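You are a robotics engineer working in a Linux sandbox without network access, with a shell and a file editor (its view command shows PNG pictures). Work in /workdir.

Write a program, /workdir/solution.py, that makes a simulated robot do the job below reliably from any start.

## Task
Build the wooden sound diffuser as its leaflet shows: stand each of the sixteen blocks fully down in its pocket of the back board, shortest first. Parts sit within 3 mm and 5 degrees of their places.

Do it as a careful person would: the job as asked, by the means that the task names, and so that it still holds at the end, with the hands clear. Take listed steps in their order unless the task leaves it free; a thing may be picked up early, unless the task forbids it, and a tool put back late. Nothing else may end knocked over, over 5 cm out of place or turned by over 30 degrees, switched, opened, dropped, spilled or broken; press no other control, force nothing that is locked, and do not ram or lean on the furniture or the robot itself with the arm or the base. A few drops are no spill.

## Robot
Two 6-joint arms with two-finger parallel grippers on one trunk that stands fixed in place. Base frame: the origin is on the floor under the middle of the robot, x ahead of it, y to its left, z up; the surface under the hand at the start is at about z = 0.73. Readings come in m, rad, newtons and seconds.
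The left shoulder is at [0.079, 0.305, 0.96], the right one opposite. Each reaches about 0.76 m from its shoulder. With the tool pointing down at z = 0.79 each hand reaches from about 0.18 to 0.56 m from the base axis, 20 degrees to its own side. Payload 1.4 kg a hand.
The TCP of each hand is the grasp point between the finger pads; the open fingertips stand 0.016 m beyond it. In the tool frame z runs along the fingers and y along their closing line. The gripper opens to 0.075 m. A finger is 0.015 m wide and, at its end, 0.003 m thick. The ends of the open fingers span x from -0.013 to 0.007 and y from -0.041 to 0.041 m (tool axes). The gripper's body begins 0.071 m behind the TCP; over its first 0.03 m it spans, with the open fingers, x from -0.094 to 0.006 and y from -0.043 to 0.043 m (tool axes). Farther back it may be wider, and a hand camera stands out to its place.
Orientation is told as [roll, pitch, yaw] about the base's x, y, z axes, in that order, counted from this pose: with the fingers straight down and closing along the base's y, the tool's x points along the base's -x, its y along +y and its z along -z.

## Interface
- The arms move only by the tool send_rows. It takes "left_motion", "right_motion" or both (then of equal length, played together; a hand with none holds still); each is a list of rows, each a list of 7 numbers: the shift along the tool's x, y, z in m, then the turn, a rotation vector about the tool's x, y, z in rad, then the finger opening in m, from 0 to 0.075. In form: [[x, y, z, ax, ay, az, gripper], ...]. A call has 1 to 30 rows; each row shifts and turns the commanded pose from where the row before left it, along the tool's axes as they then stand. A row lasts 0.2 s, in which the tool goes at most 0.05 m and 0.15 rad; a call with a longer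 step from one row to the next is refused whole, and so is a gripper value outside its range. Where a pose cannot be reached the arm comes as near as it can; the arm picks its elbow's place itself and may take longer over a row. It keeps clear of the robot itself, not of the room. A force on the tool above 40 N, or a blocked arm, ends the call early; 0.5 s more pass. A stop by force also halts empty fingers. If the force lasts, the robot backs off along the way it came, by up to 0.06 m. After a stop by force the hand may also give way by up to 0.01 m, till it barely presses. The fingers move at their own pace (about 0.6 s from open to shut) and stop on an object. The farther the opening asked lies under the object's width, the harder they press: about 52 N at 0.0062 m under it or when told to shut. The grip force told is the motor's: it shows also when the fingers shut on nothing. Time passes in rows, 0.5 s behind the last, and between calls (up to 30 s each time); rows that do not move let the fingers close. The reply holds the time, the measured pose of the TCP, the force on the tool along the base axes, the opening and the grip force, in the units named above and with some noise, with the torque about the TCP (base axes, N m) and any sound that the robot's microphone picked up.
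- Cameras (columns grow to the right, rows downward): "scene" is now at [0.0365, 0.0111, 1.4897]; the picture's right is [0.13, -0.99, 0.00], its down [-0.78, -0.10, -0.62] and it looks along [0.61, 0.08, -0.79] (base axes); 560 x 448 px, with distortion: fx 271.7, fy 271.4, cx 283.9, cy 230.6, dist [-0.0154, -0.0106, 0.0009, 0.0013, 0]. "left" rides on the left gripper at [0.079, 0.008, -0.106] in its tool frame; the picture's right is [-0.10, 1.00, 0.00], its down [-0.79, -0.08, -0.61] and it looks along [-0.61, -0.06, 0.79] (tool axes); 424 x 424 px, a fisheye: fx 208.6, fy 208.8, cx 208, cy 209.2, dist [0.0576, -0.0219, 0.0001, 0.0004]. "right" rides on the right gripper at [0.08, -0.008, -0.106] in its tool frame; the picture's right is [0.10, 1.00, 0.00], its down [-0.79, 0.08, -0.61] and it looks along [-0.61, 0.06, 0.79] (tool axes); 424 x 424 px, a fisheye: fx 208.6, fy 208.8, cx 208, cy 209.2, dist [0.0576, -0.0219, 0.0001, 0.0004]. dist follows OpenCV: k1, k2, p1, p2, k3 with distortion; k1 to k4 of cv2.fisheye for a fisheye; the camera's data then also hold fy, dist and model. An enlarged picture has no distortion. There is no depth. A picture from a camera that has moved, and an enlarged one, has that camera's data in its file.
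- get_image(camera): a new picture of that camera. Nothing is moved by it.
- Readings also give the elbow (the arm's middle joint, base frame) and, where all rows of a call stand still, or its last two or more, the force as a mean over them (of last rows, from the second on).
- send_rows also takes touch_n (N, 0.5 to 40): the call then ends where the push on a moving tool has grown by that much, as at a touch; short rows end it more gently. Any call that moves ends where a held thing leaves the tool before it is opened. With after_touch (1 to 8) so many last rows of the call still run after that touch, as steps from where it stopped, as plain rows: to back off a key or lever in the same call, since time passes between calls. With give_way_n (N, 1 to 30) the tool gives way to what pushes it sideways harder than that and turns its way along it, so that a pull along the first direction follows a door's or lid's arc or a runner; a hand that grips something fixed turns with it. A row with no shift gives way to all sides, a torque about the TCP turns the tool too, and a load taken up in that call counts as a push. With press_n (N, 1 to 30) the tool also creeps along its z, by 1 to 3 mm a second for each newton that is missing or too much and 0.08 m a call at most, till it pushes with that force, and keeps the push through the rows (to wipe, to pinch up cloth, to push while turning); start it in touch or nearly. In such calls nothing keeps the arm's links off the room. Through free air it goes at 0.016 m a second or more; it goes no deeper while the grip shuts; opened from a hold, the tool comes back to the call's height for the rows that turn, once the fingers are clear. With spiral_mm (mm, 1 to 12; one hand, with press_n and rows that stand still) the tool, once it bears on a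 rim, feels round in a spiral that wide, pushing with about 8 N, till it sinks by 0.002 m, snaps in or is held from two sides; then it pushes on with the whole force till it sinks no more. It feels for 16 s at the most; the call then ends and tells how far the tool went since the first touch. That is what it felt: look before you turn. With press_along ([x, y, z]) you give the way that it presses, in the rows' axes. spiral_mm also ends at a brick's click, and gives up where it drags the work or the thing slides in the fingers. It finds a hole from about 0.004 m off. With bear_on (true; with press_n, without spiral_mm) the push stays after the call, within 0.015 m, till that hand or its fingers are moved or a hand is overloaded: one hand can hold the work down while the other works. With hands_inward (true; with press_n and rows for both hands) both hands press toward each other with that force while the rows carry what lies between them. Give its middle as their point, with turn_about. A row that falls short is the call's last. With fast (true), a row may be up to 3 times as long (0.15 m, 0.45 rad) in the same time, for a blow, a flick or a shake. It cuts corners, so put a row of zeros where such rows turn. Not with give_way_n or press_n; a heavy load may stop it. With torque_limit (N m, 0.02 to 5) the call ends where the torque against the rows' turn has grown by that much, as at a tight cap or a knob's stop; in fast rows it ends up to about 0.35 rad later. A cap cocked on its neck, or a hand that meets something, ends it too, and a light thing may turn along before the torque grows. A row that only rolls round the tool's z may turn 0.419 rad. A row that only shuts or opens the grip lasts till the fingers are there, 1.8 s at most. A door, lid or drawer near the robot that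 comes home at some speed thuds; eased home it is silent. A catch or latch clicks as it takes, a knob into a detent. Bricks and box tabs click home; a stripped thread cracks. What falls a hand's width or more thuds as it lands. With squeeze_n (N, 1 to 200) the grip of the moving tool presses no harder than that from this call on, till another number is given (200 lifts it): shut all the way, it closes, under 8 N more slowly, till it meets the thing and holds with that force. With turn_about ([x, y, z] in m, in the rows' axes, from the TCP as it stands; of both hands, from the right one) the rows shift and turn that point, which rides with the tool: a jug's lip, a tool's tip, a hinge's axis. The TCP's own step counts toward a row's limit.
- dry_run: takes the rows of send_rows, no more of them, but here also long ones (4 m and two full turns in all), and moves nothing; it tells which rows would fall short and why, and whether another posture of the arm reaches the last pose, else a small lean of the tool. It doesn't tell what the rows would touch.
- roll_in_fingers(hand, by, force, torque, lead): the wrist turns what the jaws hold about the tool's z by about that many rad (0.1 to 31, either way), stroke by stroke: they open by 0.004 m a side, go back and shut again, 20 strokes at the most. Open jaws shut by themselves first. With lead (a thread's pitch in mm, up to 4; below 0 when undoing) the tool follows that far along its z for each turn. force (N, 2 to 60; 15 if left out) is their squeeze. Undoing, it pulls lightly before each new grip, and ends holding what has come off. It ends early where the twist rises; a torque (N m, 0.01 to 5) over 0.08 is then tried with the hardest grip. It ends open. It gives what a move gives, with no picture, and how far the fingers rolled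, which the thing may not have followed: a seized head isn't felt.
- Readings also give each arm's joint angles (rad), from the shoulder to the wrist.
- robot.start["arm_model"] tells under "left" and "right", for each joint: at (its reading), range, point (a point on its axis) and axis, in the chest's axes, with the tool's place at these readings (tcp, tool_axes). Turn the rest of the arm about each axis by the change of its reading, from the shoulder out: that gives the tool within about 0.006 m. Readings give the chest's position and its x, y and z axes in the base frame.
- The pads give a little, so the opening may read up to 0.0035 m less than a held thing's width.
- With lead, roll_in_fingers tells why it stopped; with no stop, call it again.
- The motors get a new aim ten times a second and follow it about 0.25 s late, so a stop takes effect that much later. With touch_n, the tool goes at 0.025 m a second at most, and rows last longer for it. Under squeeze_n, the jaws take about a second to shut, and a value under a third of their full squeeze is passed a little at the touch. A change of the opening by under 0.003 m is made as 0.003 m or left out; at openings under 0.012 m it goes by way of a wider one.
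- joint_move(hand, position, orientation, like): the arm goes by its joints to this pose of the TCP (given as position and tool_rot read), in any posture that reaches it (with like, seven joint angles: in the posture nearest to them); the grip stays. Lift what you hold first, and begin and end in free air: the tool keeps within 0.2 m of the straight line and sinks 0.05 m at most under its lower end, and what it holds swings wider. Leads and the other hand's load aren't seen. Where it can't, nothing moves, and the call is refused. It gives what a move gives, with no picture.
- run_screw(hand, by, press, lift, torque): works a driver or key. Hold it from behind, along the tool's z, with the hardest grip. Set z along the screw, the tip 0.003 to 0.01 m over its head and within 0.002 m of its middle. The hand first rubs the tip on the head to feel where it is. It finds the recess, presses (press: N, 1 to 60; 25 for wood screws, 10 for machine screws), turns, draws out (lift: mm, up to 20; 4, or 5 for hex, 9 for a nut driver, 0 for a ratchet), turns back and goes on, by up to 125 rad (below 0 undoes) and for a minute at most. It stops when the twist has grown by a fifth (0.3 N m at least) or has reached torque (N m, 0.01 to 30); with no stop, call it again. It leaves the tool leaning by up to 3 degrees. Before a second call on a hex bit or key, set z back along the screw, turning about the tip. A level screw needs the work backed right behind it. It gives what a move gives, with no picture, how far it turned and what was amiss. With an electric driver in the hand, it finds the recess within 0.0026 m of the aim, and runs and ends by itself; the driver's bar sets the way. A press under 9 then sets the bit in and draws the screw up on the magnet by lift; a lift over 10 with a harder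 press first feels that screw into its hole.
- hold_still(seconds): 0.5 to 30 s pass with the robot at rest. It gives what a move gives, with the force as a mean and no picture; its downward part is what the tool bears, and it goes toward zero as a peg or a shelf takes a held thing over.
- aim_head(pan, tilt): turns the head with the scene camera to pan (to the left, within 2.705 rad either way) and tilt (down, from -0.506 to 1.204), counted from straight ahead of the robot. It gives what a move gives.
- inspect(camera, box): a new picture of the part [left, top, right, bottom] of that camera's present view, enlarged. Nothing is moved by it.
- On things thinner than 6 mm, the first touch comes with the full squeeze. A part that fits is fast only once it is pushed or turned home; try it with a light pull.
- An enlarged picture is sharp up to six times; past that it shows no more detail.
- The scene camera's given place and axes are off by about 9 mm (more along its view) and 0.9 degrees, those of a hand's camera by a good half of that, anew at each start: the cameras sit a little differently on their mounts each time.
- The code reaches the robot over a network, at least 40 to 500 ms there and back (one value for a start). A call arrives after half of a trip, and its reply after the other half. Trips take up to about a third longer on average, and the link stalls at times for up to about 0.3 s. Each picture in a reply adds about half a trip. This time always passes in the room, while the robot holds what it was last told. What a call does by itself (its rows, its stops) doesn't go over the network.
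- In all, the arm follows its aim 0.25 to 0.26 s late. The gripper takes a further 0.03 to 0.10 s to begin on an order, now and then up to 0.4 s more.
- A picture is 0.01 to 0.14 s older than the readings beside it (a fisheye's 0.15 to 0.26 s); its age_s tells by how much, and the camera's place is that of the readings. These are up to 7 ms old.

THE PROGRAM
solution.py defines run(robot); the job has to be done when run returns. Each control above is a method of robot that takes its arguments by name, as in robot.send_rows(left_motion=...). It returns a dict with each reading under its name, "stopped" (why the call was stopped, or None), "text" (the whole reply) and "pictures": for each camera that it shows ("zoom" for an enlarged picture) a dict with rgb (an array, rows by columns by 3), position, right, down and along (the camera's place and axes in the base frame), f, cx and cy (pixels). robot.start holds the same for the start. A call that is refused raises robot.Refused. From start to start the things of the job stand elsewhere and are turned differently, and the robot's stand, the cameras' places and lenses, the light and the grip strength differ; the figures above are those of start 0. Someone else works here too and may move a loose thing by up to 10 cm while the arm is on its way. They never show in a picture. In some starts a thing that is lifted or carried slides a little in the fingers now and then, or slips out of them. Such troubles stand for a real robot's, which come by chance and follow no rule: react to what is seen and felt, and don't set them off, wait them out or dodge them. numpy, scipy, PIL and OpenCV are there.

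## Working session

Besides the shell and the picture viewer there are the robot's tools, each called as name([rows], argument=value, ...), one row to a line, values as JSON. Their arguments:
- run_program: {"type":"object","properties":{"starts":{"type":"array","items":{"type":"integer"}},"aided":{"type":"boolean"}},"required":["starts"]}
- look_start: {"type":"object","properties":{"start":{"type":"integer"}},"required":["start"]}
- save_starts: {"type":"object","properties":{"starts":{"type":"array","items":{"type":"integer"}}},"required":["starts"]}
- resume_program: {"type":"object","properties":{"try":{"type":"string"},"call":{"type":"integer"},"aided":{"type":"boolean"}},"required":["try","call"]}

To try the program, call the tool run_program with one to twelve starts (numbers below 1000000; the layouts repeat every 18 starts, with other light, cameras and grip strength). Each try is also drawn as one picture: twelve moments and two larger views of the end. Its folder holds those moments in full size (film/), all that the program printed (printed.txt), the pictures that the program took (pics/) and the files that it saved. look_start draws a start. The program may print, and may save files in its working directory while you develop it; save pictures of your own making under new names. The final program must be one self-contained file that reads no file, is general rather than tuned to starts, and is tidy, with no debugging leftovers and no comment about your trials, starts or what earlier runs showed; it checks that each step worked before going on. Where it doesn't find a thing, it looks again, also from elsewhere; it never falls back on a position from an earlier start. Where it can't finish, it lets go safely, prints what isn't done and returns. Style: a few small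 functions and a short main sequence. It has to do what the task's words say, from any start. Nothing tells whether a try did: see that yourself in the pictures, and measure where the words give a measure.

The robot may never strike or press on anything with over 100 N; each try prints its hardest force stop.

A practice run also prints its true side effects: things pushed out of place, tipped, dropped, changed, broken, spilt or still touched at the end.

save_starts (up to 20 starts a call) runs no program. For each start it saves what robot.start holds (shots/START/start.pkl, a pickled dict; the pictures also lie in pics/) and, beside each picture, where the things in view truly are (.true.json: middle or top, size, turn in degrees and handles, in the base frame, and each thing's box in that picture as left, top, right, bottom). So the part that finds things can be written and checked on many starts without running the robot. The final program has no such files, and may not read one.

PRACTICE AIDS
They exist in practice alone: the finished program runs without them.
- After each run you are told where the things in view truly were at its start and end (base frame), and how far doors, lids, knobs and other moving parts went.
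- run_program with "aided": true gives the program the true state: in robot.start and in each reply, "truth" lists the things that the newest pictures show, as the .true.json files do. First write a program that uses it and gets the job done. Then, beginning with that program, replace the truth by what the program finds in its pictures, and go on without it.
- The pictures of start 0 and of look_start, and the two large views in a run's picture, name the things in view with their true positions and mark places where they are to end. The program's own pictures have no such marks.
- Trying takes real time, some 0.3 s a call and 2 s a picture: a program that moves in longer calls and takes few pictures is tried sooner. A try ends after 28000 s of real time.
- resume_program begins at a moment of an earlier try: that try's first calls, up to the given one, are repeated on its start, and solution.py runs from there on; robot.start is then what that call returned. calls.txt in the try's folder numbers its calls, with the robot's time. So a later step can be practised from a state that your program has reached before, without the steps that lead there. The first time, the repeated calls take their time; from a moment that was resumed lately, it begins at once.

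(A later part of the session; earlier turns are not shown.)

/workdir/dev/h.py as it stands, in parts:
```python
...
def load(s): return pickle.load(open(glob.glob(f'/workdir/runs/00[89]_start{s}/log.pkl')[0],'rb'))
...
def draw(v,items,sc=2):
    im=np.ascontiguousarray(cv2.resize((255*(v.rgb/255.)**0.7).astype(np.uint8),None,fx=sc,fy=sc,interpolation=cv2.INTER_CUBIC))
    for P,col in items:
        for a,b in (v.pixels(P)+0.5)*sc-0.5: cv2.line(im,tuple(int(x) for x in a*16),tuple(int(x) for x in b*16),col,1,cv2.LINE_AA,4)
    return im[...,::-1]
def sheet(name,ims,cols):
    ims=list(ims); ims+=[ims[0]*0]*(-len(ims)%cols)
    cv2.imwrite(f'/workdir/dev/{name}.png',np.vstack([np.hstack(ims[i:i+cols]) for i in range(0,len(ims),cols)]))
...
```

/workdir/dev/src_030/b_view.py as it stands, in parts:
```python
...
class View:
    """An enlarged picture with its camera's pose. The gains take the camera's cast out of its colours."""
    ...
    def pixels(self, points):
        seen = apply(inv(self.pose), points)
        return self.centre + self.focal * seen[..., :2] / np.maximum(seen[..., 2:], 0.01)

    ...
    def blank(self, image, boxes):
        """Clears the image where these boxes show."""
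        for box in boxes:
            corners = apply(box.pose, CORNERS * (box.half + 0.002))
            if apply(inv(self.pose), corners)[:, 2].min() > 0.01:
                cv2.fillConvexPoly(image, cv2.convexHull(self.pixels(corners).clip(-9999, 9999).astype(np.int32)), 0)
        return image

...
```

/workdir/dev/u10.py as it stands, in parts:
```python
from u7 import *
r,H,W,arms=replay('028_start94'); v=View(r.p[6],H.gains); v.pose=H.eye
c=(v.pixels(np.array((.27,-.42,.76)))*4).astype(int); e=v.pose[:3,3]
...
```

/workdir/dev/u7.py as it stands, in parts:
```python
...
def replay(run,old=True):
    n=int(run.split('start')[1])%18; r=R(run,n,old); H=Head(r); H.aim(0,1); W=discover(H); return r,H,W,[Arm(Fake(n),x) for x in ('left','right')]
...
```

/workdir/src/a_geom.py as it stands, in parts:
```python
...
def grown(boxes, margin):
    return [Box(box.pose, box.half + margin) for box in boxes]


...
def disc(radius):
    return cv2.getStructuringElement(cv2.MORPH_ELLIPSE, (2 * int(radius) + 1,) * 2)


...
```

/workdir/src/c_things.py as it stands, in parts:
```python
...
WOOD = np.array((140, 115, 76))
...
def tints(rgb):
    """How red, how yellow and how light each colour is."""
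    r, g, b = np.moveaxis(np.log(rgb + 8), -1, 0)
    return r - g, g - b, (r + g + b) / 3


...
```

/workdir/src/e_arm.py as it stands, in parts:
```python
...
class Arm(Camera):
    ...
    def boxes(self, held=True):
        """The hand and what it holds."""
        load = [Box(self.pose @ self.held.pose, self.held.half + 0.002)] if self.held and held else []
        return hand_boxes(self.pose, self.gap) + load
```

run_program(starts=[112,130,148,166,123,141,125,143,114,120,121,117])

```text
start 112: the program ran to its end; ended at 899 s after 551 calls; force stops 0; side effects: none; picture: runs/031_start112/film.png
truly, at the start (base frame, m): pale diffuser block middle [0.344, -0.193, 0.745], turned -12.0 degrees; pale diffuser block middle [0.474, 0.177, 0.745], turned 137.0 degrees; pale diffuser block middle [0.315, 0.114, 0.745], turned -38.0 degrees; pale diffuser block middle [0.476, -0.212, 0.745], turned -31.0 degrees; orange diffuser block middle [0.383, 0.12, 0.755], turned -91.0 degrees; orange diffuser block middle [0.182, -0.228, 0.755], turned -156.0 degrees; orange diffuser block middle [0.185, -0.373, 0.755], turned 0.0 degrees; orange diffuser block middle [0.488, 0.011, 0.755], turned -90.0 degrees; teal diffuser block middle [0.477, -0.085, 0.765], turned 156.0 degrees; teal diffuser block middle [0.504, -0.301, 0.765], turned 82.0 degrees; teal diffuser block middle [0.253, -0.206, 0.765], turned -138.0 degrees; teal diffuser block middle [0.477, 0.094, 0.765], turned 132.0 degrees; dark diffuser block middle [0.248, -0.331, 0.775], turned 111.0 degrees; dark diffuser block middle [0.387, 0.185, 0.775], turned -88.0 degrees; dark diffuser block middle [0.234, 0.143, 0.775], turned -19.0 degrees; dark diffuser block middle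 [0.411, -0.264, 0.775], turned -179.0 degrees
truly, at the end (base frame, m): pale diffuser block middle [0.253, -0.07, 0.76], turned -90.0 degrees; pale diffuser block middle [0.297, -0.024, 0.76], turned 90.0 degrees; pale diffuser block middle [0.342, 0.021, 0.76], turned -90.0 degrees; pale diffuser block middle [0.387, -0.114, 0.76], turned -89.0 degrees; orange diffuser block middle [0.387, -0.025, 0.77], turned -90.0 degrees; orange diffuser block middle [0.342, -0.114, 0.77], turned -89.0 degrees; orange diffuser block middle [0.298, -0.069, 0.77], turned 90.0 degrees; orange diffuser block middle [0.253, 0.02, 0.77], turned -90.0 degrees; teal diffuser block middle [0.343, -0.024, 0.78], turned -179.0 degrees; teal diffuser block middle [0.387, -0.069, 0.78], turned -180.0 degrees; teal diffuser block middle [0.253, -0.114, 0.78], turned -180.0 degrees; teal diffuser block middle [0.297, 0.02, 0.78], turned -180.0 degrees; dark diffuser block middle [0.343, -0.07, 0.79], turned -90.0 degrees; dark diffuser block middle [0.387, 0.02, 0.79], turned -90.0 degrees; dark diffuser block middle [0.253, -0.025, 0.79], turned -90.0 degrees; dark diffuser block middle [0.298, -0.114, 0.79], turned -180.0 degrees
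Trying anew: the block is no longer where it was.
All sixteen blocks are in their pockets.

start 130: the program ran to its end; ended at 1293 s after 970 calls; force stops 0; side effects: wa shield0 tipped; wa shield0 was pushed out of place; picture: runs/031_start130/film.png
truly, at the start (base frame, m): pale diffuser block middle [0.344, -0.193, 0.745], turned -12.0 degrees; pale diffuser block middle [0.474, 0.177, 0.745], turned 137.0 degrees; pale diffuser block middle [0.315, 0.114, 0.745], turned -38.0 degrees; pale diffuser block middle [0.476, -0.212, 0.745], turned -31.0 degrees; orange diffuser block middle [0.383, 0.12, 0.755], turned -91.0 degrees; orange diffuser block middle [0.182, -0.228, 0.755], turned -156.0 degrees; orange diffuser block middle [0.184, -0.373, 0.755], turned 0.0 degrees; orange diffuser block middle [0.488, 0.01, 0.755], turned -90.0 degrees; teal diffuser block middle [0.477, -0.085, 0.765], turned 156.0 degrees; teal diffuser block middle [0.504, -0.301, 0.765], turned 82.0 degrees; teal diffuser block middle [0.253, -0.207, 0.765], turned -138.0 degrees; teal diffuser block middle [0.477, 0.094, 0.765], turned 132.0 degrees; dark diffuser block middle [0.248, -0.331, 0.775], turned 111.0 degrees; dark diffuser block middle [0.387, 0.185, 0.775], turned -88.0 degrees; dark diffuser block middle [0.234, 0.143, 0.775], turned -19.0 degrees; dark diffuser block middle [0.411, -0.265, 0.775], turned -179.0 degrees
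truly, at the end (base frame, m): pale diffuser block middle [0.253, -0.069, 0.76], turned -90.0 degrees; pale diffuser block middle [0.297, -0.025, 0.76], turned 90.0 degrees; pale diffuser block middle [0.342, 0.02, 0.76], turned -90.0 degrees; pale diffuser block middle [0.387, -0.114, 0.76], turned -90.0 degrees; orange diffuser block middle [0.387, -0.025, 0.77], turned -90.0 degrees; orange diffuser block middle [0.342, -0.114, 0.77], turned -90.0 degrees; orange diffuser block middle [0.165, -0.386, 0.761], turned -22.0 degrees; orange diffuser block middle [0.253, 0.02, 0.77], turned -90.0 degrees; teal diffuser block middle [0.477, -0.085, 0.765], turned 156.0 degrees; teal diffuser block middle [0.504, -0.301, 0.765], turned 82.0 degrees; teal diffuser block middle [0.323, -0.285, 0.765], turned -180.0 degrees; teal diffuser block middle [0.477, 0.094, 0.765], turned 132.0 degrees; dark diffuser block middle [0.292, -0.21, 0.775], turned -150.0 degrees; dark diffuser block middle [0.387, 0.185, 0.775], turned -88.0 degrees; dark diffuser block middle [0.234, 0.143, 0.775], turned -19.0 degrees; dark diffuser block middle [0.411, -0.265, 0.775], turned -179.0 degrees
Trying anew: the fingers do not get down beside the block.
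Trying anew: it found no way there; nothing moved.
Trying anew: the fingers do not get down beside the block.
Trying anew: it found no way there; nothing moved.
Trying anew: the fingers do not get down beside the block.
Trying anew: it found no way there; nothing moved.
Trying anew: the fingers do not get down beside the block.
Trying anew: the fingers do not get down beside the block.
Trying anew: it found no way there; nothing moved.
Trying anew: the fingers do not get down beside the block.
Trying anew: the fingers do not get down beside the block.
Trying anew: it found no way there; nothing moved.
Trying anew: the fingers do not get down beside the block.
Trying anew: stopped in row 4 (right hand): the held thing left the tool; the commanded pose is now the measured one.
Trying anew: the fingers do not get down beside the block.
Trying anew: it found no way there; nothing moved.
Trying anew: the fingers do not get down beside the block.
Trying anew: the fingers do not get down beside the block.
Trying anew: it found no way there; nothing moved.
Trying anew: the fingers do not get down beside the block.
Trying anew: the fingers do not get down beside the block.
Trying anew: it found no way there; nothing moved.
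Trying anew: the fingers do not get down beside the block.
Trying anew: the fingers do not get down beside the block.
Trying anew: it found no way there; nothing moved.
Trying anew: the fingers do not get down beside the block.
Trying anew: the fingers do not get down beside the block.
Trying anew: it found no way there; nothing moved.
Trying anew: the fingers do not get down beside the block.
Trying anew: the fingers do not hold the block.
Not done: pockets still empty: orange 1, teal 4, dark 4

start 148: the program ran to its end; ended at 974 s after 542 calls; force stops 0; side effects: none; picture: runs/031_start148/film.png
truly, at the start (base frame, m): pale diffuser block middle [0.344, -0.193, 0.745], turned -12.0 degrees; pale diffuser block middle [0.474, 0.177, 0.745], turned 137.0 degrees; pale diffuser block middle [0.315, 0.114, 0.745], turned -38.0 degrees; pale diffuser block middle [0.476, -0.212, 0.745], turned -31.0 degrees; orange diffuser block middle [0.383, 0.12, 0.755], turned -91.0 degrees; orange diffuser block middle [0.182, -0.228, 0.755], turned -156.0 degrees; orange diffuser block middle [0.185, -0.373, 0.755], turned 0.0 degrees; orange diffuser block middle [0.488, 0.011, 0.755], turned -90.0 degrees; teal diffuser block middle [0.477, -0.085, 0.765], turned 156.0 degrees; teal diffuser block middle [0.504, -0.301, 0.765], turned 82.0 degrees; teal diffuser block middle [0.253, -0.206, 0.765], turned -138.0 degrees; teal diffuser block middle [0.477, 0.094, 0.765], turned 132.0 degrees; dark diffuser block middle [0.248, -0.331, 0.775], turned 111.0 degrees; dark diffuser block middle [0.387, 0.185, 0.775], turned -88.0 degrees; dark diffuser block middle [0.234, 0.143, 0.775], turned -19.0 degrees; dark diffuser block middle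 [0.411, -0.264, 0.775], turned -179.0 degrees
truly, at the end (base frame, m): pale diffuser block middle [0.343, 0.02, 0.76], turned 0.0 degrees; pale diffuser block middle [0.253, -0.07, 0.76], turned 0.0 degrees; pale diffuser block middle [0.388, -0.114, 0.76], turned 180.0 degrees; pale diffuser block middle [0.297, -0.025, 0.76], turned 0.0 degrees; orange diffuser block middle [0.387, -0.025, 0.77], turned -91.0 degrees; orange diffuser block middle [0.343, -0.114, 0.77], turned -89.0 degrees; orange diffuser block middle [0.298, -0.069, 0.77], turned 89.0 degrees; orange diffuser block middle [0.253, 0.02, 0.77], turned -90.0 degrees; teal diffuser block middle [0.387, -0.069, 0.78], turned -180.0 degrees; teal diffuser block middle [0.343, -0.025, 0.78], turned 90.0 degrees; teal diffuser block middle [0.253, -0.114, 0.78], turned 90.0 degrees; teal diffuser block middle [0.297, 0.02, 0.78], turned 180.0 degrees; dark diffuser block middle [0.297, -0.114, 0.79], turned -180.0 degrees; dark diffuser block middle [0.388, 0.02, 0.79], turned -90.0 degrees; dark diffuser block middle [0.253, -0.025, 0.79], turned -90.0 degrees; dark diffuser block middle [0.343, -0.069, 0.79], turned -90.0 degrees
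All sixteen blocks are in their pockets.

start 166: the program ran to its end; ended at 1217 s after 718 calls; force stops 0; side effects: none; picture: runs/031_start166/film.png
truly, at the start (base frame, m): pale diffuser block middle [0.344, -0.193, 0.745], turned -12.0 degrees; pale diffuser block middle [0.474, 0.177, 0.745], turned 137.0 degrees; pale diffuser block middle [0.315, 0.114, 0.745], turned -38.0 degrees; pale diffuser block middle [0.476, -0.212, 0.745], turned -31.0 degrees; orange diffuser block middle [0.383, 0.12, 0.755], turned -91.0 degrees; orange diffuser block middle [0.182, -0.228, 0.755], turned -156.0 degrees; orange diffuser block middle [0.185, -0.373, 0.755], turned 0.0 degrees; orange diffuser block middle [0.488, 0.011, 0.755], turned -90.0 degrees; teal diffuser block middle [0.477, -0.085, 0.765], turned 156.0 degrees; teal diffuser block middle [0.504, -0.301, 0.765], turned 82.0 degrees; teal diffuser block middle [0.253, -0.206, 0.765], turned -138.0 degrees; teal diffuser block middle [0.477, 0.094, 0.765], turned 132.0 degrees; dark diffuser block middle [0.248, -0.331, 0.775], turned 111.0 degrees; dark diffuser block middle [0.387, 0.185, 0.775], turned -88.0 degrees; dark diffuser block middle [0.234, 0.143, 0.775], turned -19.0 degrees; dark diffuser block middle [0.411, -0.264, 0.775], turned -179.0 degrees
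truly, at the end (base frame, m): pale diffuser block middle [0.387, -0.114, 0.76], turned -91.0 degrees; pale diffuser block middle [0.252, -0.069, 0.76], turned 0.0 degrees; pale diffuser block middle [0.343, 0.02, 0.76], turned -90.0 degrees; pale diffuser block middle [0.297, -0.024, 0.76], turned 0.0 degrees; orange diffuser block middle [0.387, -0.025, 0.77], turned -91.0 degrees; orange diffuser block middle [0.298, -0.069, 0.77], turned -90.0 degrees; orange diffuser block middle [0.175, -0.412, 0.75], turned 1.0 degrees; orange diffuser block middle [0.342, -0.114, 0.77], turned 0.0 degrees; teal diffuser block middle [0.477, -0.085, 0.765], turned 156.0 degrees; teal diffuser block middle [0.504, -0.301, 0.765], turned 82.0 degrees; teal diffuser block middle [0.323, -0.286, 0.765], turned -180.0 degrees; teal diffuser block middle [0.477, 0.094, 0.765], turned 132.0 degrees; dark diffuser block middle [0.29, -0.21, 0.775], turned 120.0 degrees; dark diffuser block middle [0.387, 0.185, 0.775], turned -88.0 degrees; dark diffuser block middle [0.234, 0.143, 0.775], turned -19.0 degrees; dark diffuser block middle [0.411, -0.264, 0.775], turned -179.0 degrees
get down beside the block.
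Trying anew: it found no way there; nothing moved.
Trying anew: the fingers do not get down beside the block.
Trying anew: the fingers do not get down beside the block.
Trying anew: it found no way there; nothing moved.
Trying anew: the fingers do not get down beside the block.
Trying anew: the fingers do not get down beside the block.
Trying anew: it found no way there; nothing moved.
Trying anew: the fingers do not get down beside the block.
Trying anew: the fingers do not get down beside the block.
Trying anew: it found no way there; nothing moved.
Trying anew: the fingers do not get down beside the block.
Trying anew: the fingers do not get down beside the block.
Trying anew: it found no way there; nothing moved.
Trying anew: the fingers do not get down beside the block.
Trying anew: the fingers do not get down beside the block.
Trying anew: it found no way there; nothing moved.
Trying anew: the fingers do not get down beside the block.
Trying anew: the fingers do not get down beside the block.
Trying anew: it found no way there; nothing moved.
Trying anew: the fingers do not get down beside the block.
Trying anew: the fingers do not get down beside the block.
Trying anew: it found no way there; nothing moved.
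Trying anew: the fingers do not get down beside the block.
Trying anew: the fingers do not get down beside the block.
Trying anew: it found no way there; nothing moved.
Trying anew: the fingers do not get down beside the block.
Trying anew: the fingers do not get down beside the block.
Trying anew: it found no way there; nothing moved.
Trying anew: the fingers do not get down beside the block.
Trying anew: the fingers do not get down beside the block.
Trying anew: it found no way there; nothing moved.
Trying anew: the fingers do not get down beside the block.
Trying anew: the fingers do not get down beside the block.
Trying anew: it found no way there; nothing moved.
Trying anew: the fingers do not get down beside the block.
Trying anew: the fingers do not get down beside the block.
Trying anew: it found no way there; nothing moved.
Trying anew: the fingers do not get down beside the block.
Trying anew: the fingers do not get down beside the block.
Trying anew: it found no way there; nothing moved.
Trying anew: the fingers do not get down beside the block.
Trying anew: the fingers do not get down beside the block.
Trying anew: it found no way there; nothing moved.
Not done: pockets still empty: orange 1, teal 4, dark 4

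start 123: the program ran to its end; ended at 1086 s after 527 calls; force stops 0; side effects: none; picture: runs/031_start123/film.png
truly, at the start (base frame, m): pale diffuser block middle [0.352, -0.144, 0.745], turned -82.0 degrees; pale diffuser block middle [0.359, 0.25, 0.745], turned -34.0 degrees; pale diffuser block middle [0.284, 0.226, 0.745], turned 117.0 degrees; pale diffuser block middle [0.233, -0.171, 0.745], turned 3.0 degrees; orange diffuser block middle [0.49, 0.244, 0.755], turned 33.0 degrees; orange diffuser block middle [0.386, -0.233, 0.755], turned 136.0 degrees; orange diffuser block middle [0.189, -0.258, 0.755], turned -10.0 degrees; orange diffuser block middle [0.473, 0.004, 0.755], turned 140.0 degrees; teal diffuser block middle [0.412, 0.169, 0.765], turned -30.0 degrees; teal diffuser block middle [0.491, -0.108, 0.765], turned 155.0 degrees; teal diffuser block middle [0.29, -0.227, 0.765], turned 87.0 degrees; teal diffuser block middle [0.491, 0.125, 0.765], turned 155.0 degrees; dark diffuser block middle [0.479, -0.189, 0.775], turned 49.0 degrees; dark diffuser block middle [0.333, 0.156, 0.775], turned 133.0 degrees; dark diffuser block middle [0.197, 0.182, 0.775], turned -25.0 degrees; dark diffuser block middle [0.482, -0.277, 0.775], turned 142.0 degrees
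truly, at the end (base frame, m): pale diffuser block middle [0.253, -0.02, 0.76], turned -180.0 degrees; pale diffuser block middle [0.298, 0.025, 0.76], turned -91.0 degrees; pale diffuser block middle [0.387, -0.064, 0.76], turned 89.0 degrees; pale diffuser block middle [0.343, 0.07, 0.76], turned -1.0 degrees; orange diffuser block middle [0.343, -0.065, 0.77], turned 90.0 degrees; orange diffuser block middle [0.253, 0.07, 0.77], turned -90.0 degrees; orange diffuser block middle [0.298, -0.02, 0.77], turned 90.0 degrees; orange diffuser block middle [0.387, 0.025, 0.77], turned 180.0 degrees; teal diffuser block middle [0.253, -0.064, 0.78], turned -91.0 degrees; teal diffuser block middle [0.343, 0.025, 0.78], turned 90.0 degrees; teal diffuser block middle [0.388, -0.019, 0.78], turned 90.0 degrees; teal diffuser block middle [0.298, 0.07, 0.78], turned -180.0 degrees; dark diffuser block middle [0.343, -0.019, 0.79], turned 90.0 degrees; dark diffuser block middle [0.387, 0.07, 0.79], turned 180.0 degrees; dark diffuser block middle [0.253, 0.025, 0.79], turned -1.0 degrees; dark diffuser block middle [0.298, -0.064, 0.79], turned 90.0 degrees
All sixteen blocks are in their pockets.

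start 141: the program ran to its end; ended at 852 s after 510 calls; force stops 0; side effects: none; picture: runs/031_start141/film.png
truly, at the start (base frame, m): pale diffuser block middle [0.352, -0.144, 0.745], turned -82.0 degrees; pale diffuser block middle [0.359, 0.25, 0.745], turned -34.0 degrees; pale diffuser block middle [0.284, 0.226, 0.745], turned 117.0 degrees; pale diffuser block middle [0.233, -0.171, 0.745], turned 3.0 degrees; orange diffuser block middle [0.49, 0.244, 0.755], turned 33.0 degrees; orange diffuser block middle [0.386, -0.233, 0.755], turned 136.0 degrees; orange diffuser block middle [0.189, -0.258, 0.755], turned -10.0 degrees; orange diffuser block middle [0.473, 0.004, 0.755], turned 140.0 degrees; teal diffuser block middle [0.412, 0.169, 0.765], turned -30.0 degrees; teal diffuser block middle [0.491, -0.108, 0.765], turned 155.0 degrees; teal diffuser block middle [0.29, -0.227, 0.765], turned 87.0 degrees; teal diffuser block middle [0.491, 0.126, 0.765], turned 155.0 degrees; dark diffuser block middle [0.48, -0.188, 0.775], turned 49.0 degrees; dark diffuser block middle [0.333, 0.156, 0.775], turned 133.0 degrees; dark diffuser block middle [0.197, 0.182, 0.775], turned -25.0 degrees; dark diffuser block middle [0.482, -0.276, 0.775], turned 142.0 degrees
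truly, at the end (base frame, m): pale diffuser block middle [0.253, -0.019, 0.76], turned 179.0 degrees; pale diffuser block middle [0.298, 0.025, 0.76], turned -90.0 degrees; pale diffuser block middle [0.388, -0.065, 0.76], turned 90.0 degrees; pale diffuser block middle [0.342, 0.07, 0.76], turned 0.0 degrees; orange diffuser block middle [0.342, -0.064, 0.77], turned 90.0 degrees; orange diffuser block middle [0.253, 0.07, 0.77], turned -90.0 degrees; orange diffuser block middle [0.298, -0.019, 0.77], turned 90.0 degrees; orange diffuser block middle [0.388, 0.025, 0.77], turned -180.0 degrees; teal diffuser block middle [0.253, -0.064, 0.78], turned -90.0 degrees; teal diffuser block middle [0.388, -0.02, 0.78], turned -180.0 degrees; teal diffuser block middle [0.343, 0.025, 0.78], turned 179.0 degrees; teal diffuser block middle [0.298, 0.07, 0.78], turned -180.0 degrees; dark diffuser block middle [0.343, -0.02, 0.79], turned 180.0 degrees; dark diffuser block middle [0.388, 0.07, 0.79], turned 180.0 degrees; dark diffuser block middle [0.253, 0.025, 0.79], turned 0.0 degrees; dark diffuser block middle [0.298, -0.064, 0.79], turned 90.0 degrees
All sixteen blocks are in their pockets.

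start 125: the program ran to its end; ended at 1146 s after 548 calls; force stops 0; side effects: none; picture: runs/031_start125/film.png
truly, at the start (base frame, m): pale diffuser block middle [0.409, -0.206, 0.745], turned -84.0 degrees; pale diffuser block middle [0.329, 0.153, 0.745], turned -179.0 degrees; pale diffuser block middle [0.199, 0.214, 0.745], turned 0.0 degrees; pale diffuser block middle [0.49, -0.33, 0.745], turned 74.0 degrees; orange diffuser block middle [0.483, 0.036, 0.755], turned -155.0 degrees; orange diffuser block middle [0.255, -0.32, 0.755], turned 63.0 degrees; orange diffuser block middle [0.491, -0.26, 0.755], turned -137.0 degrees; orange diffuser block middle [0.493, 0.143, 0.755], turned 96.0 degrees; teal diffuser block middle [0.397, 0.13, 0.765], turned -98.0 degrees; teal diffuser block middle [0.356, -0.294, 0.765], turned 34.0 degrees; teal diffuser block middle [0.26, -0.235, 0.765], turned -5.0 degrees; teal diffuser block middle [0.456, 0.204, 0.765], turned -7.0 degrees; dark diffuser block middle [0.338, -0.215, 0.775], turned -96.0 degrees; dark diffuser block middle [0.483, -0.091, 0.775], turned 120.0 degrees; dark diffuser block middle [0.259, 0.134, 0.775], turned 170.0 degrees; dark diffuser block middle [0.483, -0.163, 0.775], turned -65.0 degrees
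truly, at the end (base frame, m): pale diffuser block middle [0.343, 0.021, 0.76], turned 0.0 degrees; pale diffuser block middle [0.387, -0.114, 0.76], turned 180.0 degrees; pale diffuser block middle [0.298, -0.025, 0.76], turned 0.0 degrees; pale diffuser block middle [0.253, -0.069, 0.76], turned 0.0 degrees; orange diffuser block middle [0.388, -0.025, 0.77], turned -180.0 degrees; orange diffuser block middle [0.253, 0.021, 0.77], turned 90.0 degrees; orange diffuser block middle [0.343, -0.114, 0.77], turned -90.0 degrees; orange diffuser block middle [0.298, -0.07, 0.77], turned 90.0 degrees; teal diffuser block middle [0.298, 0.02, 0.78], turned -90.0 degrees; teal diffuser block middle [0.388, -0.069, 0.78], turned 90.0 degrees; teal diffuser block middle [0.343, -0.024, 0.78], turned 0.0 degrees; teal diffuser block middle [0.253, -0.114, 0.78], turned -91.0 degrees; dark diffuser block middle [0.343, -0.069, 0.79], turned -90.0 degrees; dark diffuser block middle [0.298, -0.114, 0.79], turned 90.0 degrees; dark diffuser block middle [0.253, -0.025, 0.79], turned 90.0 degrees; dark diffuser block middle [0.387, 0.021, 0.79], turned 0.0 degrees
All sixteen blocks are in their pockets.

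start 143: the program ran to its end; ended at 947 s after 576 calls; force stops 0; side effects: none; picture: runs/031_start143/film.png
truly, at the start (base frame, m): pale diffuser block middle [0.409, -0.206, 0.745], turned -84.0 degrees; pale diffuser block middle [0.329, 0.153, 0.745], turned -179.0 degrees; pale diffuser block middle [0.199, 0.214, 0.745], turned 0.0 degrees; pale diffuser block middle [0.49, -0.33, 0.745], turned 74.0 degrees; orange diffuser block middle [0.483, 0.036, 0.755], turned -155.0 degrees; orange diffuser block middle [0.255, -0.32, 0.755], turned 63.0 degrees; orange diffuser block middle [0.491, -0.26, 0.755], turned -137.0 degrees; orange diffuser block middle [0.493, 0.143, 0.755], turned 96.0 degrees; teal diffuser block middle [0.397, 0.13, 0.765], turned -98.0 degrees; teal diffuser block middle [0.356, -0.294, 0.765], turned 34.0 degrees; teal diffuser block middle [0.26, -0.235, 0.765], turned -5.0 degrees; teal diffuser block middle [0.456, 0.204, 0.765], turned -7.0 degrees; dark diffuser block middle [0.338, -0.215, 0.775], turned -96.0 degrees; dark diffuser block middle [0.483, -0.091, 0.775], turned 120.0 degrees; dark diffuser block middle [0.259, 0.134, 0.775], turned 170.0 degrees; dark diffuser block middle [0.483, -0.163, 0.775], turned -65.0 degrees
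truly, at the end (base frame, m): pale diffuser block middle [0.342, 0.021, 0.76], turned 0.0 degrees; pale diffuser block middle [0.387, -0.114, 0.76], turned -180.0 degrees; pale diffuser block middle [0.297, -0.024, 0.76], turned -1.0 degrees; pale diffuser block middle [0.253, -0.07, 0.76], turned 0.0 degrees; orange diffuser block middle [0.387, -0.025, 0.77], turned 180.0 degrees; orange diffuser block middle [0.253, 0.02, 0.77], turned 90.0 degrees; orange diffuser block middle [0.342, -0.114, 0.77], turned -90.0 degrees; orange diffuser block middle [0.298, -0.069, 0.77], turned 89.0 degrees; teal diffuser block middle [0.253, -0.115, 0.78], turned -180.0 degrees; teal diffuser block middle [0.387, -0.069, 0.78], turned -179.0 degrees; teal diffuser block middle [0.343, -0.025, 0.78], turned 0.0 degrees; teal diffuser block middle [0.297, 0.02, 0.78], turned 0.0 degrees; dark diffuser block middle [0.343, -0.07, 0.79], turned 0.0 degrees; dark diffuser block middle [0.387, 0.02, 0.79], turned 90.0 degrees; dark diffuser block middle [0.253, -0.025, 0.79], turned 90.0 degrees; dark diffuser block middle [0.298, -0.114, 0.79], turned -1.0 degrees
All sixteen blocks are in their pockets.

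start 114: the program ran to its end; ended at 980 s after 554 calls; force stops 0; side effects: none; picture: runs/031_start114/film.png
truly, at the start (base frame, m): pale diffuser block middle [0.45, -0.273, 0.745], turned -147.0 degrees; pale diffuser block middle [0.469, 0.2, 0.745], turned -80.0 degrees; pale diffuser block middle [0.283, 0.119, 0.745], turned 66.0 degrees; pale diffuser block middle [0.372, -0.305, 0.745], turned -65.0 degrees; orange diffuser block middle [0.307, 0.186, 0.755], turned 5.0 degrees; orange diffuser block middle [0.358, -0.208, 0.755], turned -90.0 degrees; orange diffuser block middle [0.241, -0.206, 0.755], turned 5.0 degrees; orange diffuser block middle [0.5, 0.12, 0.755], turned -126.0 degrees; teal diffuser block middle [0.537, 0.203, 0.765], turned 98.0 degrees; teal diffuser block middle [0.226, -0.295, 0.765], turned -60.0 degrees; teal diffuser block middle [0.297, -0.276, 0.765], turned 112.0 degrees; teal diffuser block middle [0.52, 0.002, 0.765], turned 22.0 degrees; dark diffuser block middle [0.465, -0.193, 0.775], turned 111.0 degrees; dark diffuser block middle [0.378, 0.193, 0.775], turned 26.0 degrees; dark diffuser block middle [0.428, 0.129, 0.775], turned 171.0 degrees; dark diffuser block middle [0.529, -0.274, 0.775], turned 56.0 degrees
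truly, at the end (base frame, m): pale diffuser block middle [0.393, 0.021, 0.76], turned -90.0 degrees; pale diffuser block middle [0.348, -0.025, 0.76], turned 180.0 degrees; pale diffuser block middle [0.303, -0.069, 0.76], turned 90.0 degrees; pale diffuser block middle [0.437, -0.114, 0.76], turned -1.0 degrees; orange diffuser block middle [0.303, 0.02, 0.77], turned -91.0 degrees; orange diffuser block middle [0.393, -0.114, 0.77], turned 179.0 degrees; orange diffuser block middle [0.348, -0.069, 0.77], turned 0.0 degrees; orange diffuser block middle [0.437, -0.024, 0.77], turned 180.0 degrees; teal diffuser block middle [0.303, -0.114, 0.78], turned 0.0 degrees; teal diffuser block middle [0.393, -0.024, 0.78], turned -90.0 degrees; teal diffuser block middle [0.438, -0.07, 0.78], turned 180.0 degrees; teal diffuser block middle [0.348, 0.021, 0.78], turned 0.0 degrees; dark diffuser block middle [0.393, -0.069, 0.79], turned 179.0 degrees; dark diffuser block middle [0.437, 0.02, 0.79], turned 0.0 degrees; dark diffuser block middle [0.303, -0.024, 0.79], turned 90.0 degrees; dark diffuser block middle [0.348, -0.114, 0.79], turned 89.0 degrees
All sixteen blocks are in their pockets.

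start 120: the program ran to its end; ended at 808 s after 503 calls; force stops 0; side effects: none; picture: runs/031_start120/film.png
truly, at the start (base frame, m): pale diffuser block middle [0.382, -0.229, 0.745], turned 117.0 degrees; pale diffuser block middle [0.371, 0.2, 0.745], turned -89.0 degrees; pale diffuser block middle [0.243, 0.207, 0.745], turned 42.0 degrees; pale diffuser block middle [0.535, -0.147, 0.745], turned 142.0 degrees; orange diffuser block middle [0.498, 0.121, 0.755], turned -72.0 degrees; orange diffuser block middle [0.249, -0.312, 0.755], turned 46.0 degrees; orange diffuser block middle [0.521, -0.32, 0.755], turned 95.0 degrees; orange diffuser block middle [0.536, 0.02, 0.755], turned 65.0 degrees; teal diffuser block middle [0.518, 0.206, 0.765], turned 30.0 degrees; teal diffuser block middle [0.256, -0.215, 0.765], turned 102.0 degrees; teal diffuser block middle [0.399, -0.33, 0.765], turned -108.0 degrees; teal diffuser block middle [0.387, 0.139, 0.765], turned 92.0 degrees; dark diffuser block middle [0.494, -0.252, 0.775], turned -173.0 degrees; dark diffuser block middle [0.324, 0.123, 0.775], turned -103.0 degrees; dark diffuser block middle [0.228, 0.13, 0.775], turned -91.0 degrees; dark diffuser block middle [0.544, -0.052, 0.775], turned -82.0 degrees
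truly, at the end (base frame, m): pale diffuser block middle [0.302, -0.07, 0.76], turned -90.0 degrees; pale diffuser block middle [0.392, 0.02, 0.76], turned -180.0 degrees; pale diffuser block middle [0.348, -0.025, 0.76], turned 90.0 degrees; pale diffuser block middle [0.437, -0.114, 0.76], turned 90.0 degrees; orange diffuser block middle [0.437, -0.025, 0.77], turned 0.0 degrees; orange diffuser block middle [0.393, -0.114, 0.77], turned 0.0 degrees; orange diffuser block middle [0.348, -0.07, 0.77], turned -90.0 degrees; orange diffuser block middle [0.303, 0.02, 0.77], turned 0.0 degrees; teal diffuser block middle [0.303, -0.114, 0.78], turned -90.0 degrees; teal diffuser block middle [0.393, -0.025, 0.78], turned 90.0 degrees; teal diffuser block middle [0.437, -0.069, 0.78], turned -90.0 degrees; teal diffuser block middle [0.347, 0.02, 0.78], turned 90.0 degrees; dark diffuser block middle [0.392, -0.069, 0.79], turned 180.0 degrees; dark diffuser block middle [0.438, 0.02, 0.79], turned -90.0 degrees; dark diffuser block middle [0.303, -0.025, 0.79], turned -180.0 degrees; dark diffuser block middle [0.347, -0.114, 0.79], turned -90.0 degrees
Trying anew: the block is no longer where it was.
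All sixteen blocks are in their pockets.

start 121: the program ran to its end; ended at 1130 s after 637 calls; force stops 0; side effects: none; picture: runs/031_start121/film.png
truly, at the start (base frame, m): pale diffuser block middle [0.306, -0.293, 0.745], turned 172.0 degrees; pale diffuser block middle [0.424, 0.131, 0.745], turned -91.0 degrees; pale diffuser block middle [0.361, 0.184, 0.745], turned 167.0 degrees; pale diffuser block middle [0.591, 0.17, 0.745], turned -163.0 degrees; orange diffuser block middle [0.522, 0.156, 0.755], turned -29.0 degrees; orange diffuser block middle [0.61, -0.336, 0.755], turned -90.0 degrees; orange diffuser block middle [0.505, -0.304, 0.755], turned -14.0 degrees; orange diffuser block middle [0.592, -0.007, 0.755], turned -90.0 degrees; teal diffuser block middle [0.432, 0.199, 0.765], turned 21.0 degrees; teal diffuser block middle [0.585, -0.075, 0.765], turned 164.0 degrees; teal diffuser block middle [0.562, -0.161, 0.765], turned -102.0 degrees; teal diffuser block middle [0.586, 0.083, 0.765], turned -66.0 degrees; dark diffuser block middle [0.377, -0.207, 0.775], turned 116.0 degrees; dark diffuser block middle [0.287, 0.118, 0.775], turned 155.0 degrees; dark diffuser block middle [0.356, 0.113, 0.775], turned -86.0 degrees; dark diffuser block middle [0.491, -0.209, 0.775], turned -91.0 degrees
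truly, at the end (base frame, m): pale diffuser block middle [0.353, -0.07, 0.76], turned 90.0 degrees; pale diffuser block middle [0.488, -0.114, 0.76], turned 180.0 degrees; pale diffuser block middle [0.398, -0.025, 0.76], turned 89.0 degrees; pale diffuser block middle [0.442, 0.02, 0.76], turned -90.0 degrees; orange diffuser block middle [0.353, 0.02, 0.77], turned 0.0 degrees; orange diffuser block middle [0.398, -0.069, 0.77], turned 90.0 degrees; orange diffuser block middle [0.443, -0.114, 0.77], turned 90.0 degrees; orange diffuser block middle [0.488, -0.024, 0.77], turned -90.0 degrees; teal diffuser block middle [0.353, -0.114, 0.78], turned -90.0 degrees; teal diffuser block middle [0.443, -0.024, 0.78], turned -180.0 degrees; teal diffuser block middle [0.487, -0.069, 0.78], turned -90.0 degrees; teal diffuser block middle [0.398, 0.02, 0.78], turned 0.0 degrees; dark diffuser block middle [0.443, -0.07, 0.79], turned 91.0 degrees; dark diffuser block middle [0.353, -0.025, 0.79], turned 89.0 degrees; dark diffuser block middle [0.487, 0.02, 0.79], turned -90.0 degrees; dark diffuser block middle [0.398, -0.114, 0.79], turned -90.0 degrees
All sixteen blocks are in their pockets.

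start 117: the program ran to its end; ended at 977 s after 587 calls; force stops 0; side effects: none; picture: runs/031_start117/film.png
truly, at the start (base frame, m): pale diffuser block middle [0.629, -0.182, 0.745], turned 57.0 degrees; pale diffuser block middle [0.425, 0.113, 0.745], turned -79.0 degrees; pale diffuser block middle [0.336, 0.185, 0.745], turned 86.0 degrees; pale diffuser block middle [0.638, -0.107, 0.745], turned 40.0 degrees; orange diffuser block middle [0.318, 0.121, 0.755], turned 52.0 degrees; orange diffuser block middle [0.481, -0.291, 0.755], turned 84.0 degrees; orange diffuser block middle [0.542, -0.217, 0.755], turned -128.0 degrees; orange diffuser block middle [0.614, -0.021, 0.755], turned 3.0 degrees; teal diffuser block middle [0.487, 0.112, 0.765], turned -99.0 degrees; teal diffuser block middle [0.399, -0.216, 0.765], turned -173.0 degrees; teal diffuser block middle [0.4, -0.287, 0.765], turned -49.0 degrees; teal diffuser block middle [0.618, 0.071, 0.765], turned -172.0 degrees; dark diffuser block middle [0.466, -0.204, 0.775], turned -102.0 degrees; dark diffuser block middle [0.535, 0.202, 0.775], turned 13.0 degrees; dark diffuser block middle [0.405, 0.193, 0.775], turned 100.0 degrees; dark diffuser block middle [0.612, -0.305, 0.775], turned 87.0 degrees
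truly, at the end (base frame, m): pale diffuser block middle [0.537, -0.114, 0.76], turned 90.0 degrees; pale diffuser block middle [0.448, -0.025, 0.76], turned -90.0 degrees; pale diffuser block middle [0.403, -0.07, 0.76], turned 90.0 degrees; pale diffuser block middle [0.492, 0.02, 0.76], turned 0.0 degrees; orange diffuser block middle [0.492, -0.115, 0.77], turned 0.0 degrees; orange diffuser block middle [0.403, 0.02, 0.77], turned -90.0 degrees; orange diffuser block middle [0.448, -0.069, 0.77], turned 0.0 degrees; orange diffuser block middle [0.538, -0.024, 0.77], turned 0.0 degrees; teal diffuser block middle [0.448, 0.02, 0.78], turned 0.0 degrees; teal diffuser block middle [0.493, -0.024, 0.78], turned -90.0 degrees; teal diffuser block middle [0.537, -0.07, 0.78], turned -90.0 degrees; teal diffuser block middle [0.403, -0.114, 0.78], turned 89.0 degrees; dark diffuser block middle [0.448, -0.114, 0.79], turned -90.0 degrees; dark diffuser block middle [0.538, 0.02, 0.79], turned 0.0 degrees; dark diffuser block middle [0.403, -0.025, 0.79], turned 0.0 degrees; dark diffuser block middle [0.492, -0.069, 0.79], turned 90.0 degrees
Trying anew: there is no room for the hand.
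All sixteen blocks are in their pockets.
```

```bash
cd /workdir/dev; cp ../solution.py sol_031.py; for r in 130 166 112 148; do echo == $r; ./lg 031_start$r | grep -E -A9 "MOVE orange right [0-9N]+[a-z]* [0-9.]+ \[0.1[789] -0.3" | grep -E "MOVE|at grasp|MISHAP|SHORT|MISS|trim|OUT" | head -22 | cut -c1-210; done
```

```text
== 130
505 p119 MOVE orange right 10 8.2 [0.18 -0.36 0.75] lean 10 [0.3 -0.06]
512 p121 trim 0 [-0.26 0.73 1.47]
514 p121 SHORT right hand out of reach, approached as far as the arm can: row 7 (row 7: the arm would meet the robot's body; short by 0.005 m and 0.0 rad)
514 p121 MISS [-0.02 0.03 0.05 -0.06 0.01 0.02]
514 p121 margin 0.008 at grasp [-12.7 -1.2 -10.1 0.4 -0.7 -0.3]
514 p121 MISHAP the fingers do not get down beside the block
514 p121 MISHAP it found no way there; nothing moved
520 p123 MOVE orange right 10 9.7 [0.18 -0.36 0.75] lean 10 [0.3 -0.06]
526 p125 trim 0 [-0.14 -0.41 -1.58]
528 p125 SHORT right hand out of reach, approached as far as the arm can: row 7 (row 7: the arm would meet the robot's body; short by 0.005 m and 0.0 rad)
528 p125 MISS [-0.01 0.03 0.04 -0.06 0. 0.01]
528 p125 margin 0.008 at grasp [-9.2 -1. -8.8 0.2 -0.4 -0.2]
528 p125 MISHAP the fingers do not get down beside the block
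528 p125 MISHAP it found no way there; nothing moved
534 p127 MOVE orange right 10 11.2 [0.18 -0.36 0.75] lean 10 [0.3 -0.06]
543 p129 trim 1 [0.65 -0.23 -0.16]
545 p129 SHORT right hand out of reach, approached as far as the arm can: row 6 (row 6: the arm would meet the robot's body; short by 0.003 m and 0.0 rad)
545 p129 MISS [-0.02 0.03 0.05 -0.07 0. 0.02]
545 p129 margin 0.008 at grasp [-11.4 -0.8 -10.1 0.2 -0.3 -0.3]
545 p129 MISHAP the fingers do not get down beside the block
545 p129 MISHAP it found no way there; nothing moved
551 p131 MOVE orange right None 12.3 [0.18 -0.36 0.75] lean -2 [0.48 -0.2]
== 166
544 p117 MOVE orange right 12 8.2 [0.18 -0.37 0.75] lean 10 [0.25 0.03]
556 p119 trim 2 [-1.08 -0.44 1.5]
558 p119 SHORT right hand out of reach, approached as far as the arm can: row 6 (row 6: the arm would meet the robot's body; short by 0.003 m and 0.0 rad)
558 p119 MISS [-0.02 0.03 0.05 -0.07 0.01 0.02]
558 p119 margin 0.008 at grasp [-10.7 -0.4 -10.7 0.3 -0.1 -0.]
558 p119 MISHAP the fingers do not get down beside the block
558 p119 MISHAP it found no way there; nothing moved
564 p121 MOVE orange right 12 9.7 [0.18 -0.37 0.75] lean 10 [0.25 0.03]
572 p123 trim 0 [-0.02 -1.1 -1.99]
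574 p123 SHORT right hand out of reach, approached as far as the arm can: row 6 (row 6: the arm would meet the robot's body; short by 0.003 m and 0.0 rad)
574 p123 MISS [-0.02 0.03 0.06 -0.08 0. 0.02]
574 p123 margin 0.008 at grasp [-11.9 -0.5 -10.9 -0.1 0. -0.2]
574 p123 MISHAP the fingers do not get down beside the block
574 p123 MISHAP it found no way there; nothing moved
581 p125 MOVE orange right 12 11.2 [0.18 -0.37 0.75] lean 10 [0.25 0.03]
588 p127 trim 0 [0.47 0.98 -2.33]
591 p127 SHORT right hand out of reach, approached as far as the arm can: row 6 (row 6: the arm would meet the robot's body; short by 0.004 m and 0.0 rad)
591 p127 MISS [-0.01 0.03 0.05 -0.07 0. 0.01]
591 p127 margin 0.008 at grasp [-10.4 -1.8 -10.3 0.2 -0.3 -0.3]
591 p127 MISHAP the fingers do not get down beside the block
591 p127 MISHAP it found no way there; nothing moved
597 p129 MOVE orange right 12 11.2 [0.18 -0.37 0.75] lean -2 [0.25 0.03]
== 112
468 p106 MOVE orange right 10 10.7 [0.18 -0.37 0.75] lean 4 [0.3 -0.07]
474 p108 trim 0 [0.1 -0.1 -6.54]
477 p108 SHORT right hand out of reach, approached as far as the arm can: row 8 (row 8: the arm would meet the robot's body; short by 0.005 m and 0.017 rad)
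477 p108 margin 0.006 at grasp [-4.8 -0.4 -1.9 0.3 -0.4 -0.6]
== 148
519 p109 MOVE orange right 10 7.7 [0.18 -0.38 0.75] lean 4 [0.3 -0.08]
526 p111 trim 0 [0.51 -0.55 -0.77]
529 p111 SHORT right hand out of reach, approached as far as the arm can: row 8 (row 8: the arm would meet the robot's body; short by 0.007 m and 0.017 rad)
529 p111 margin 0.008 at grasp [-5.6 -0.4 -2.8 0.2 -0.4 -0.2]
```

```bash
cd /workdir/dev; for r in 130 166; do echo == $r; ./lg 031_start$r | awk '$1>545' | grep -E "MOVE|at grasp|SHORT|gap|FOUND|LOST" | sed 's/right hand out of reach, approached as far as the arm can: //' | sed -n '3,36p' | cut -c1-140; done; python - <<'E'
import pickle,glob,numpy as np
np.set_printoptions(precision=1,suppress=True)
for r in (130,166,112):
    f=sorted(glob.glob(f'../runs/031_start{r}/st_m*.pkl'),key=lambda f:int(f.split('_m')[-1][:-4]))[0]; a=pickle.load(open(f,'rb'))['arms'][1]
    print(r,np.degrees(a['errors'][:6]),a['errors'][6:]*1e3,a['bias']*1e3,a['angles'].round(3).tolist())
E
```

```text
== 130
566 p135 MOVE orange right 10 12.7 [0.18 -0.36 0.75] lean 10 [0.3 -0.06]
575 p137 SHORT row 7 (row 7: the arm would meet the robot's body; short by 0.006 m and 0.0 rad)
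575 p137 margin 0.008 at grasp [-11.2 -1. -9.6 0.3 -0.5 -0.3]
581 p139 MOVE orange right None 13.8 [0.18 -0.36 0.75] lean -2 [0.48 -0.2]
590 p141 margin 0.004 at grasp [-25.1 -16.5 -6.6 4.1 -5.3 0.9]
596 p143 MOVE orange right 10 14.2 [0.18 -0.36 0.75] lean 10 [0.3 -0.06]
605 p145 SHORT row 7 (row 7: the arm would meet the robot's body; short by 0.005 m and 0.0 rad)
605 p145 margin 0.008 at grasp [-23.3 -8.5 -10.1 1.6 -2.9 -1.]
610 p147 MOVE orange right None 15.3 [0.18 -0.36 0.75] lean -2 [0.48 -0.2]
620 p149 margin 0.004 at grasp [-8.9 -12.4 -11.9 3. -0.3 -0.5]
628 p151 MOVE orange right 10 15.7 [0.18 -0.36 0.75] lean 10 [0.3 -0.06]
636 p153 SHORT row 7 (row 7: the arm would meet the robot's body; short by 0.005 m and 0.0 rad)
636 p153 margin 0.008 at grasp [-10.3 -0.6 -9.1 0.2 -0.7 -0.3]
642 p155 MOVE orange right None 16.8 [0.18 -0.36 0.75] lean -2 [0.48 -0.2]
654 p157 margin 0.004 at grasp [-23.3 -14.2 -6.4 3.9 -4.7 0.8]
659 p159 MOVE orange right 10 17.2 [0.18 -0.36 0.75] lean 10 [0.3 -0.06]
668 p161 SHORT row 7 (row 7: the arm would meet the robot's body; short by 0.005 m and 0.0 rad)
668 p161 margin 0.008 at grasp [-10.7 -1. -9.2 0.2 -0.5 -0.2]
674 p163 MOVE orange right None 18.3 [0.18 -0.36 0.75] lean -2 [0.48 -0.2]
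685 p165 margin 0.004 at grasp [-29.1 -14.9 -6.4 3.4 -6. 1.]
691 p167 MOVE orange right 10 18.7 [0.18 -0.36 0.75] lean 10 [0.3 -0.06]
700 p169 SHORT row 7 (row 7: the arm would meet the robot's body; short by 0.006 m and 0.0 rad)
700 p169 margin 0.008 at grasp [-10.8 -1.6 -8.5 0.1 -0.5 -0.2]
706 p171 MOVE orange right None 19.8 [0.18 -0.36 0.75] lean -2 [0.48 -0.2]
715 p173 margin 0.004 at grasp [-28. -17.1 -6.7 4.5 -5.7 0.7]
721 p175 MOVE orange right 10 20.2 [0.18 -0.36 0.75] lean 10 [0.3 -0.06]
730 p177 SHORT row 6 (row 6: the arm would meet the robot's body; short by 0.003 m and 0.0 rad)
730 p177 margin 0.008 at grasp [-10.3 0.2 -10.1 0.1 -0.4 -0.1]
736 p179 MOVE orange right None 21.3 [0.18 -0.36 0.75] lean -2 [0.48 -0.2]
747 p181 margin 0.004 at grasp [-26.8 -14.5 -8.7 3.6 -5.5 1.4]
753 p183 MOVE orange right 10 21.7 [0.18 -0.36 0.75] lean 10 [0.3 -0.06]
762 p185 SHORT row 7 (row 7: the arm would meet the robot's body; short by 0.005 m and 0.0 rad)
762 p185 margin 0.008 at grasp [-11.2 -0.6 -8.4 0.3 -0.6 -0.4]
768 p187 MOVE orange right None 22.8 [0.18 -0.36 0.75] lean -2 [0.48 -0.2]
== 166
564 p121 MOVE orange right 12 9.7 [0.18 -0.37 0.75] lean 10 [0.25 0.03]
574 p123 SHORT row 6 (row 6: the arm would meet the robot's body; short by 0.003 m and 0.0 rad)
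574 p123 margin 0.008 at grasp [-11.9 -0.5 -10.9 -0.1 0. -0.2]
581 p125 MOVE orange right 12 11.2 [0.18 -0.37 0.75] lean 10 [0.25 0.03]
591 p127 SHORT row 6 (row 6: the arm would meet the robot's body; short by 0.004 m and 0.0 rad)
591 p127 margin 0.008 at grasp [-10.4 -1.8 -10.3 0.2 -0.3 -0.3]
597 p129 MOVE orange right 12 11.2 [0.18 -0.37 0.75] lean -2 [0.25 0.03]
610 p131 SHORT row 8 (row 8: the arm would meet the robot's body; short by 0.004 m and 0.0 rad)
610 p131 margin 0.004 at grasp [-21.6 -9.2 -6.5 2. -4.2 0.2]
616 p133 MOVE orange right 12 12.7 [0.18 -0.37 0.75] lean 10 [0.25 0.03]
626 p135 SHORT row 7 (row 7: the arm would meet the robot's body; short by 0.005 m and 0.0 rad)
626 p135 margin 0.008 at grasp [-11.2 -2. -9.8 0.3 -0.4 -0.4]
633 p137 MOVE orange right 12 12.7 [0.18 -0.37 0.75] lean -2 [0.25 0.03]
646 p139 margin 0.004 at grasp [-23.9 -14.3 -6.1 3.7 -4.8 0.8]
652 p141 MOVE orange right 12 14.2 [0.18 -0.37 0.75] lean 10 [0.25 0.03]
665 p143 SHORT row 7 (row 7: the arm would meet the robot's body; short by 0.005 m and 0.0 rad)
665 p143 margin 0.008 at grasp [-20.3 -6.3 -10.9 1.4 -2.3 -0.7]
671 p145 MOVE orange right 12 14.2 [0.18 -0.37 0.75] lean -2 [0.25 0.03]
684 p147 margin 0.004 at grasp [-10.1 -14.3 -11.7 4. -0.5 -0.6]
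692 p149 MOVE orange right 12 15.7 [0.18 -0.37 0.75] lean 10 [0.25 0.03]
702 p151 SHORT row 7 (row 7: the arm would meet the robot's body; short by 0.005 m and 0.0 rad)
702 p151 margin 0.008 at grasp [-12. -1.4 -10.4 0.3 -0.8 -0.3]
708 p153 MOVE orange right 12 15.7 [0.18 -0.37 0.75] lean -2 [0.25 0.03]
721 p155 margin 0.004 at grasp [-11.2 0.1 -15.4 0.1 -0.3 -0.1]
727 p157 MOVE orange right 12 17.2 [0.18 -0.37 0.75] lean 10 [0.25 0.03]
742 p159 SHORT row 7 (row 7: the arm would meet the robot's body; short by 0.006 m and 0.0 rad)
742 p159 margin 0.008 at grasp [-11.3 -1.7 -8.8 0.6 -0.5 -0.2]
748 p161 MOVE orange right 12 17.2 [0.18 -0.37 0.75] lean -2 [0.25 0.03]
763 p163 margin 0.004 at grasp [-11. 0. -15.7 -0. -0.2 0.3]
769 p165 MOVE orange right 12 18.7 [0.18 -0.37 0.75] lean 10 [0.25 0.03]
782 p167 SHORT row 7 (row 7: the arm would meet the robot's body; short by 0.005 m and 0.0 rad)
782 p167 margin 0.008 at grasp [-11.7 -1.4 -9.1 0.4 -0.9 0.1]
788 p169 MOVE orange right 12 18.7 [0.18 -0.37 0.75] lean -2 [0.25 0.03]
799 p171 margin 0.004 at grasp [-10.2 0.1 -15.5 -0.2 -0.3 0.2]
130 [ 0.1  0.8  0.1 -2.5 -0.4 -1.3] [-7.5 12.2  6. ] [ 1.4  0.  -4.1 -2.8 -0.5 -0.9] [-0.427, -0.096, 1.169, -1.219, 0.079, 0.464]
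166 [-0.3  0.  -0.  -1.7  0.   0.1] [-7.4  4.9  4.2] [ 1.7  2.2 -4.6 -2.7  0.7 -0.2] [-0.423, -0.087, 1.163, -1.21, 0.069, 0.429]
112 [-0.5  0.2 -0.  -1.7  0.3  0.1] [-6.  -1.   3.5] [ 0.6 -0.  -8.   3.2  0.9 -0.8] [0.053, 0.168, 0.669, -0.824, 0.268, 1.525]
```

```bash
cd /workdir/dev; cat > u12.py <<'E'
from u7 import *
ims=[]
for run,old in (('031_start130',0),('031_start166',0),('031_start148',0),('028_start94',1)):
    r,H,world,arms=replay(run,old); view=View(r.p[6 if old else 7],H.gains); view.pose=H.eye
    red, yellow, light = (tint - usual for tint, usual in zip(tints(view.rgb), tints(WOOD)))
    odd = ((yellow < -0.17 - 0.25 * np.maximum(light, 0)) | (red - 0.55 * yellow > 0.25)).astype(np.uint8)
    scale = view.scale(world.board[:3, 3])
    odd = cv2.morphologyEx(odd, cv2.MORPH_CLOSE, disc(0.004 * scale))
    small = view.blank(cv2.morphologyEx(odd, cv2.MORPH_TOPHAT, disc(0.035 * scale)), grown(world.boxes(), 0.004))
    small = cv2.dilate(cv2.erode(small, disc(0.004 * scale)), disc(0.007 * scale))
    a=draw(view,[],3); m=cv2.resize(np.dstack([odd*120,odd*120,small*255]),None,fx=3,fy=3,interpolation=0)
    c=(view.pixels(np.array((.33,-.40,.76)))*3).astype(int); crop=lambda im:cv2.resize(cv2.copyMakeBorder(im,0,300,0,300,0)[c[1]-330:c[1]+250,c[0]-190:c[0]+200],(390,580))
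    ims+=[crop(a),crop(m)]
sheet('z',ims[::2]+ims[1::2],4)
E
python u12.py
```

```text
(no output)
```

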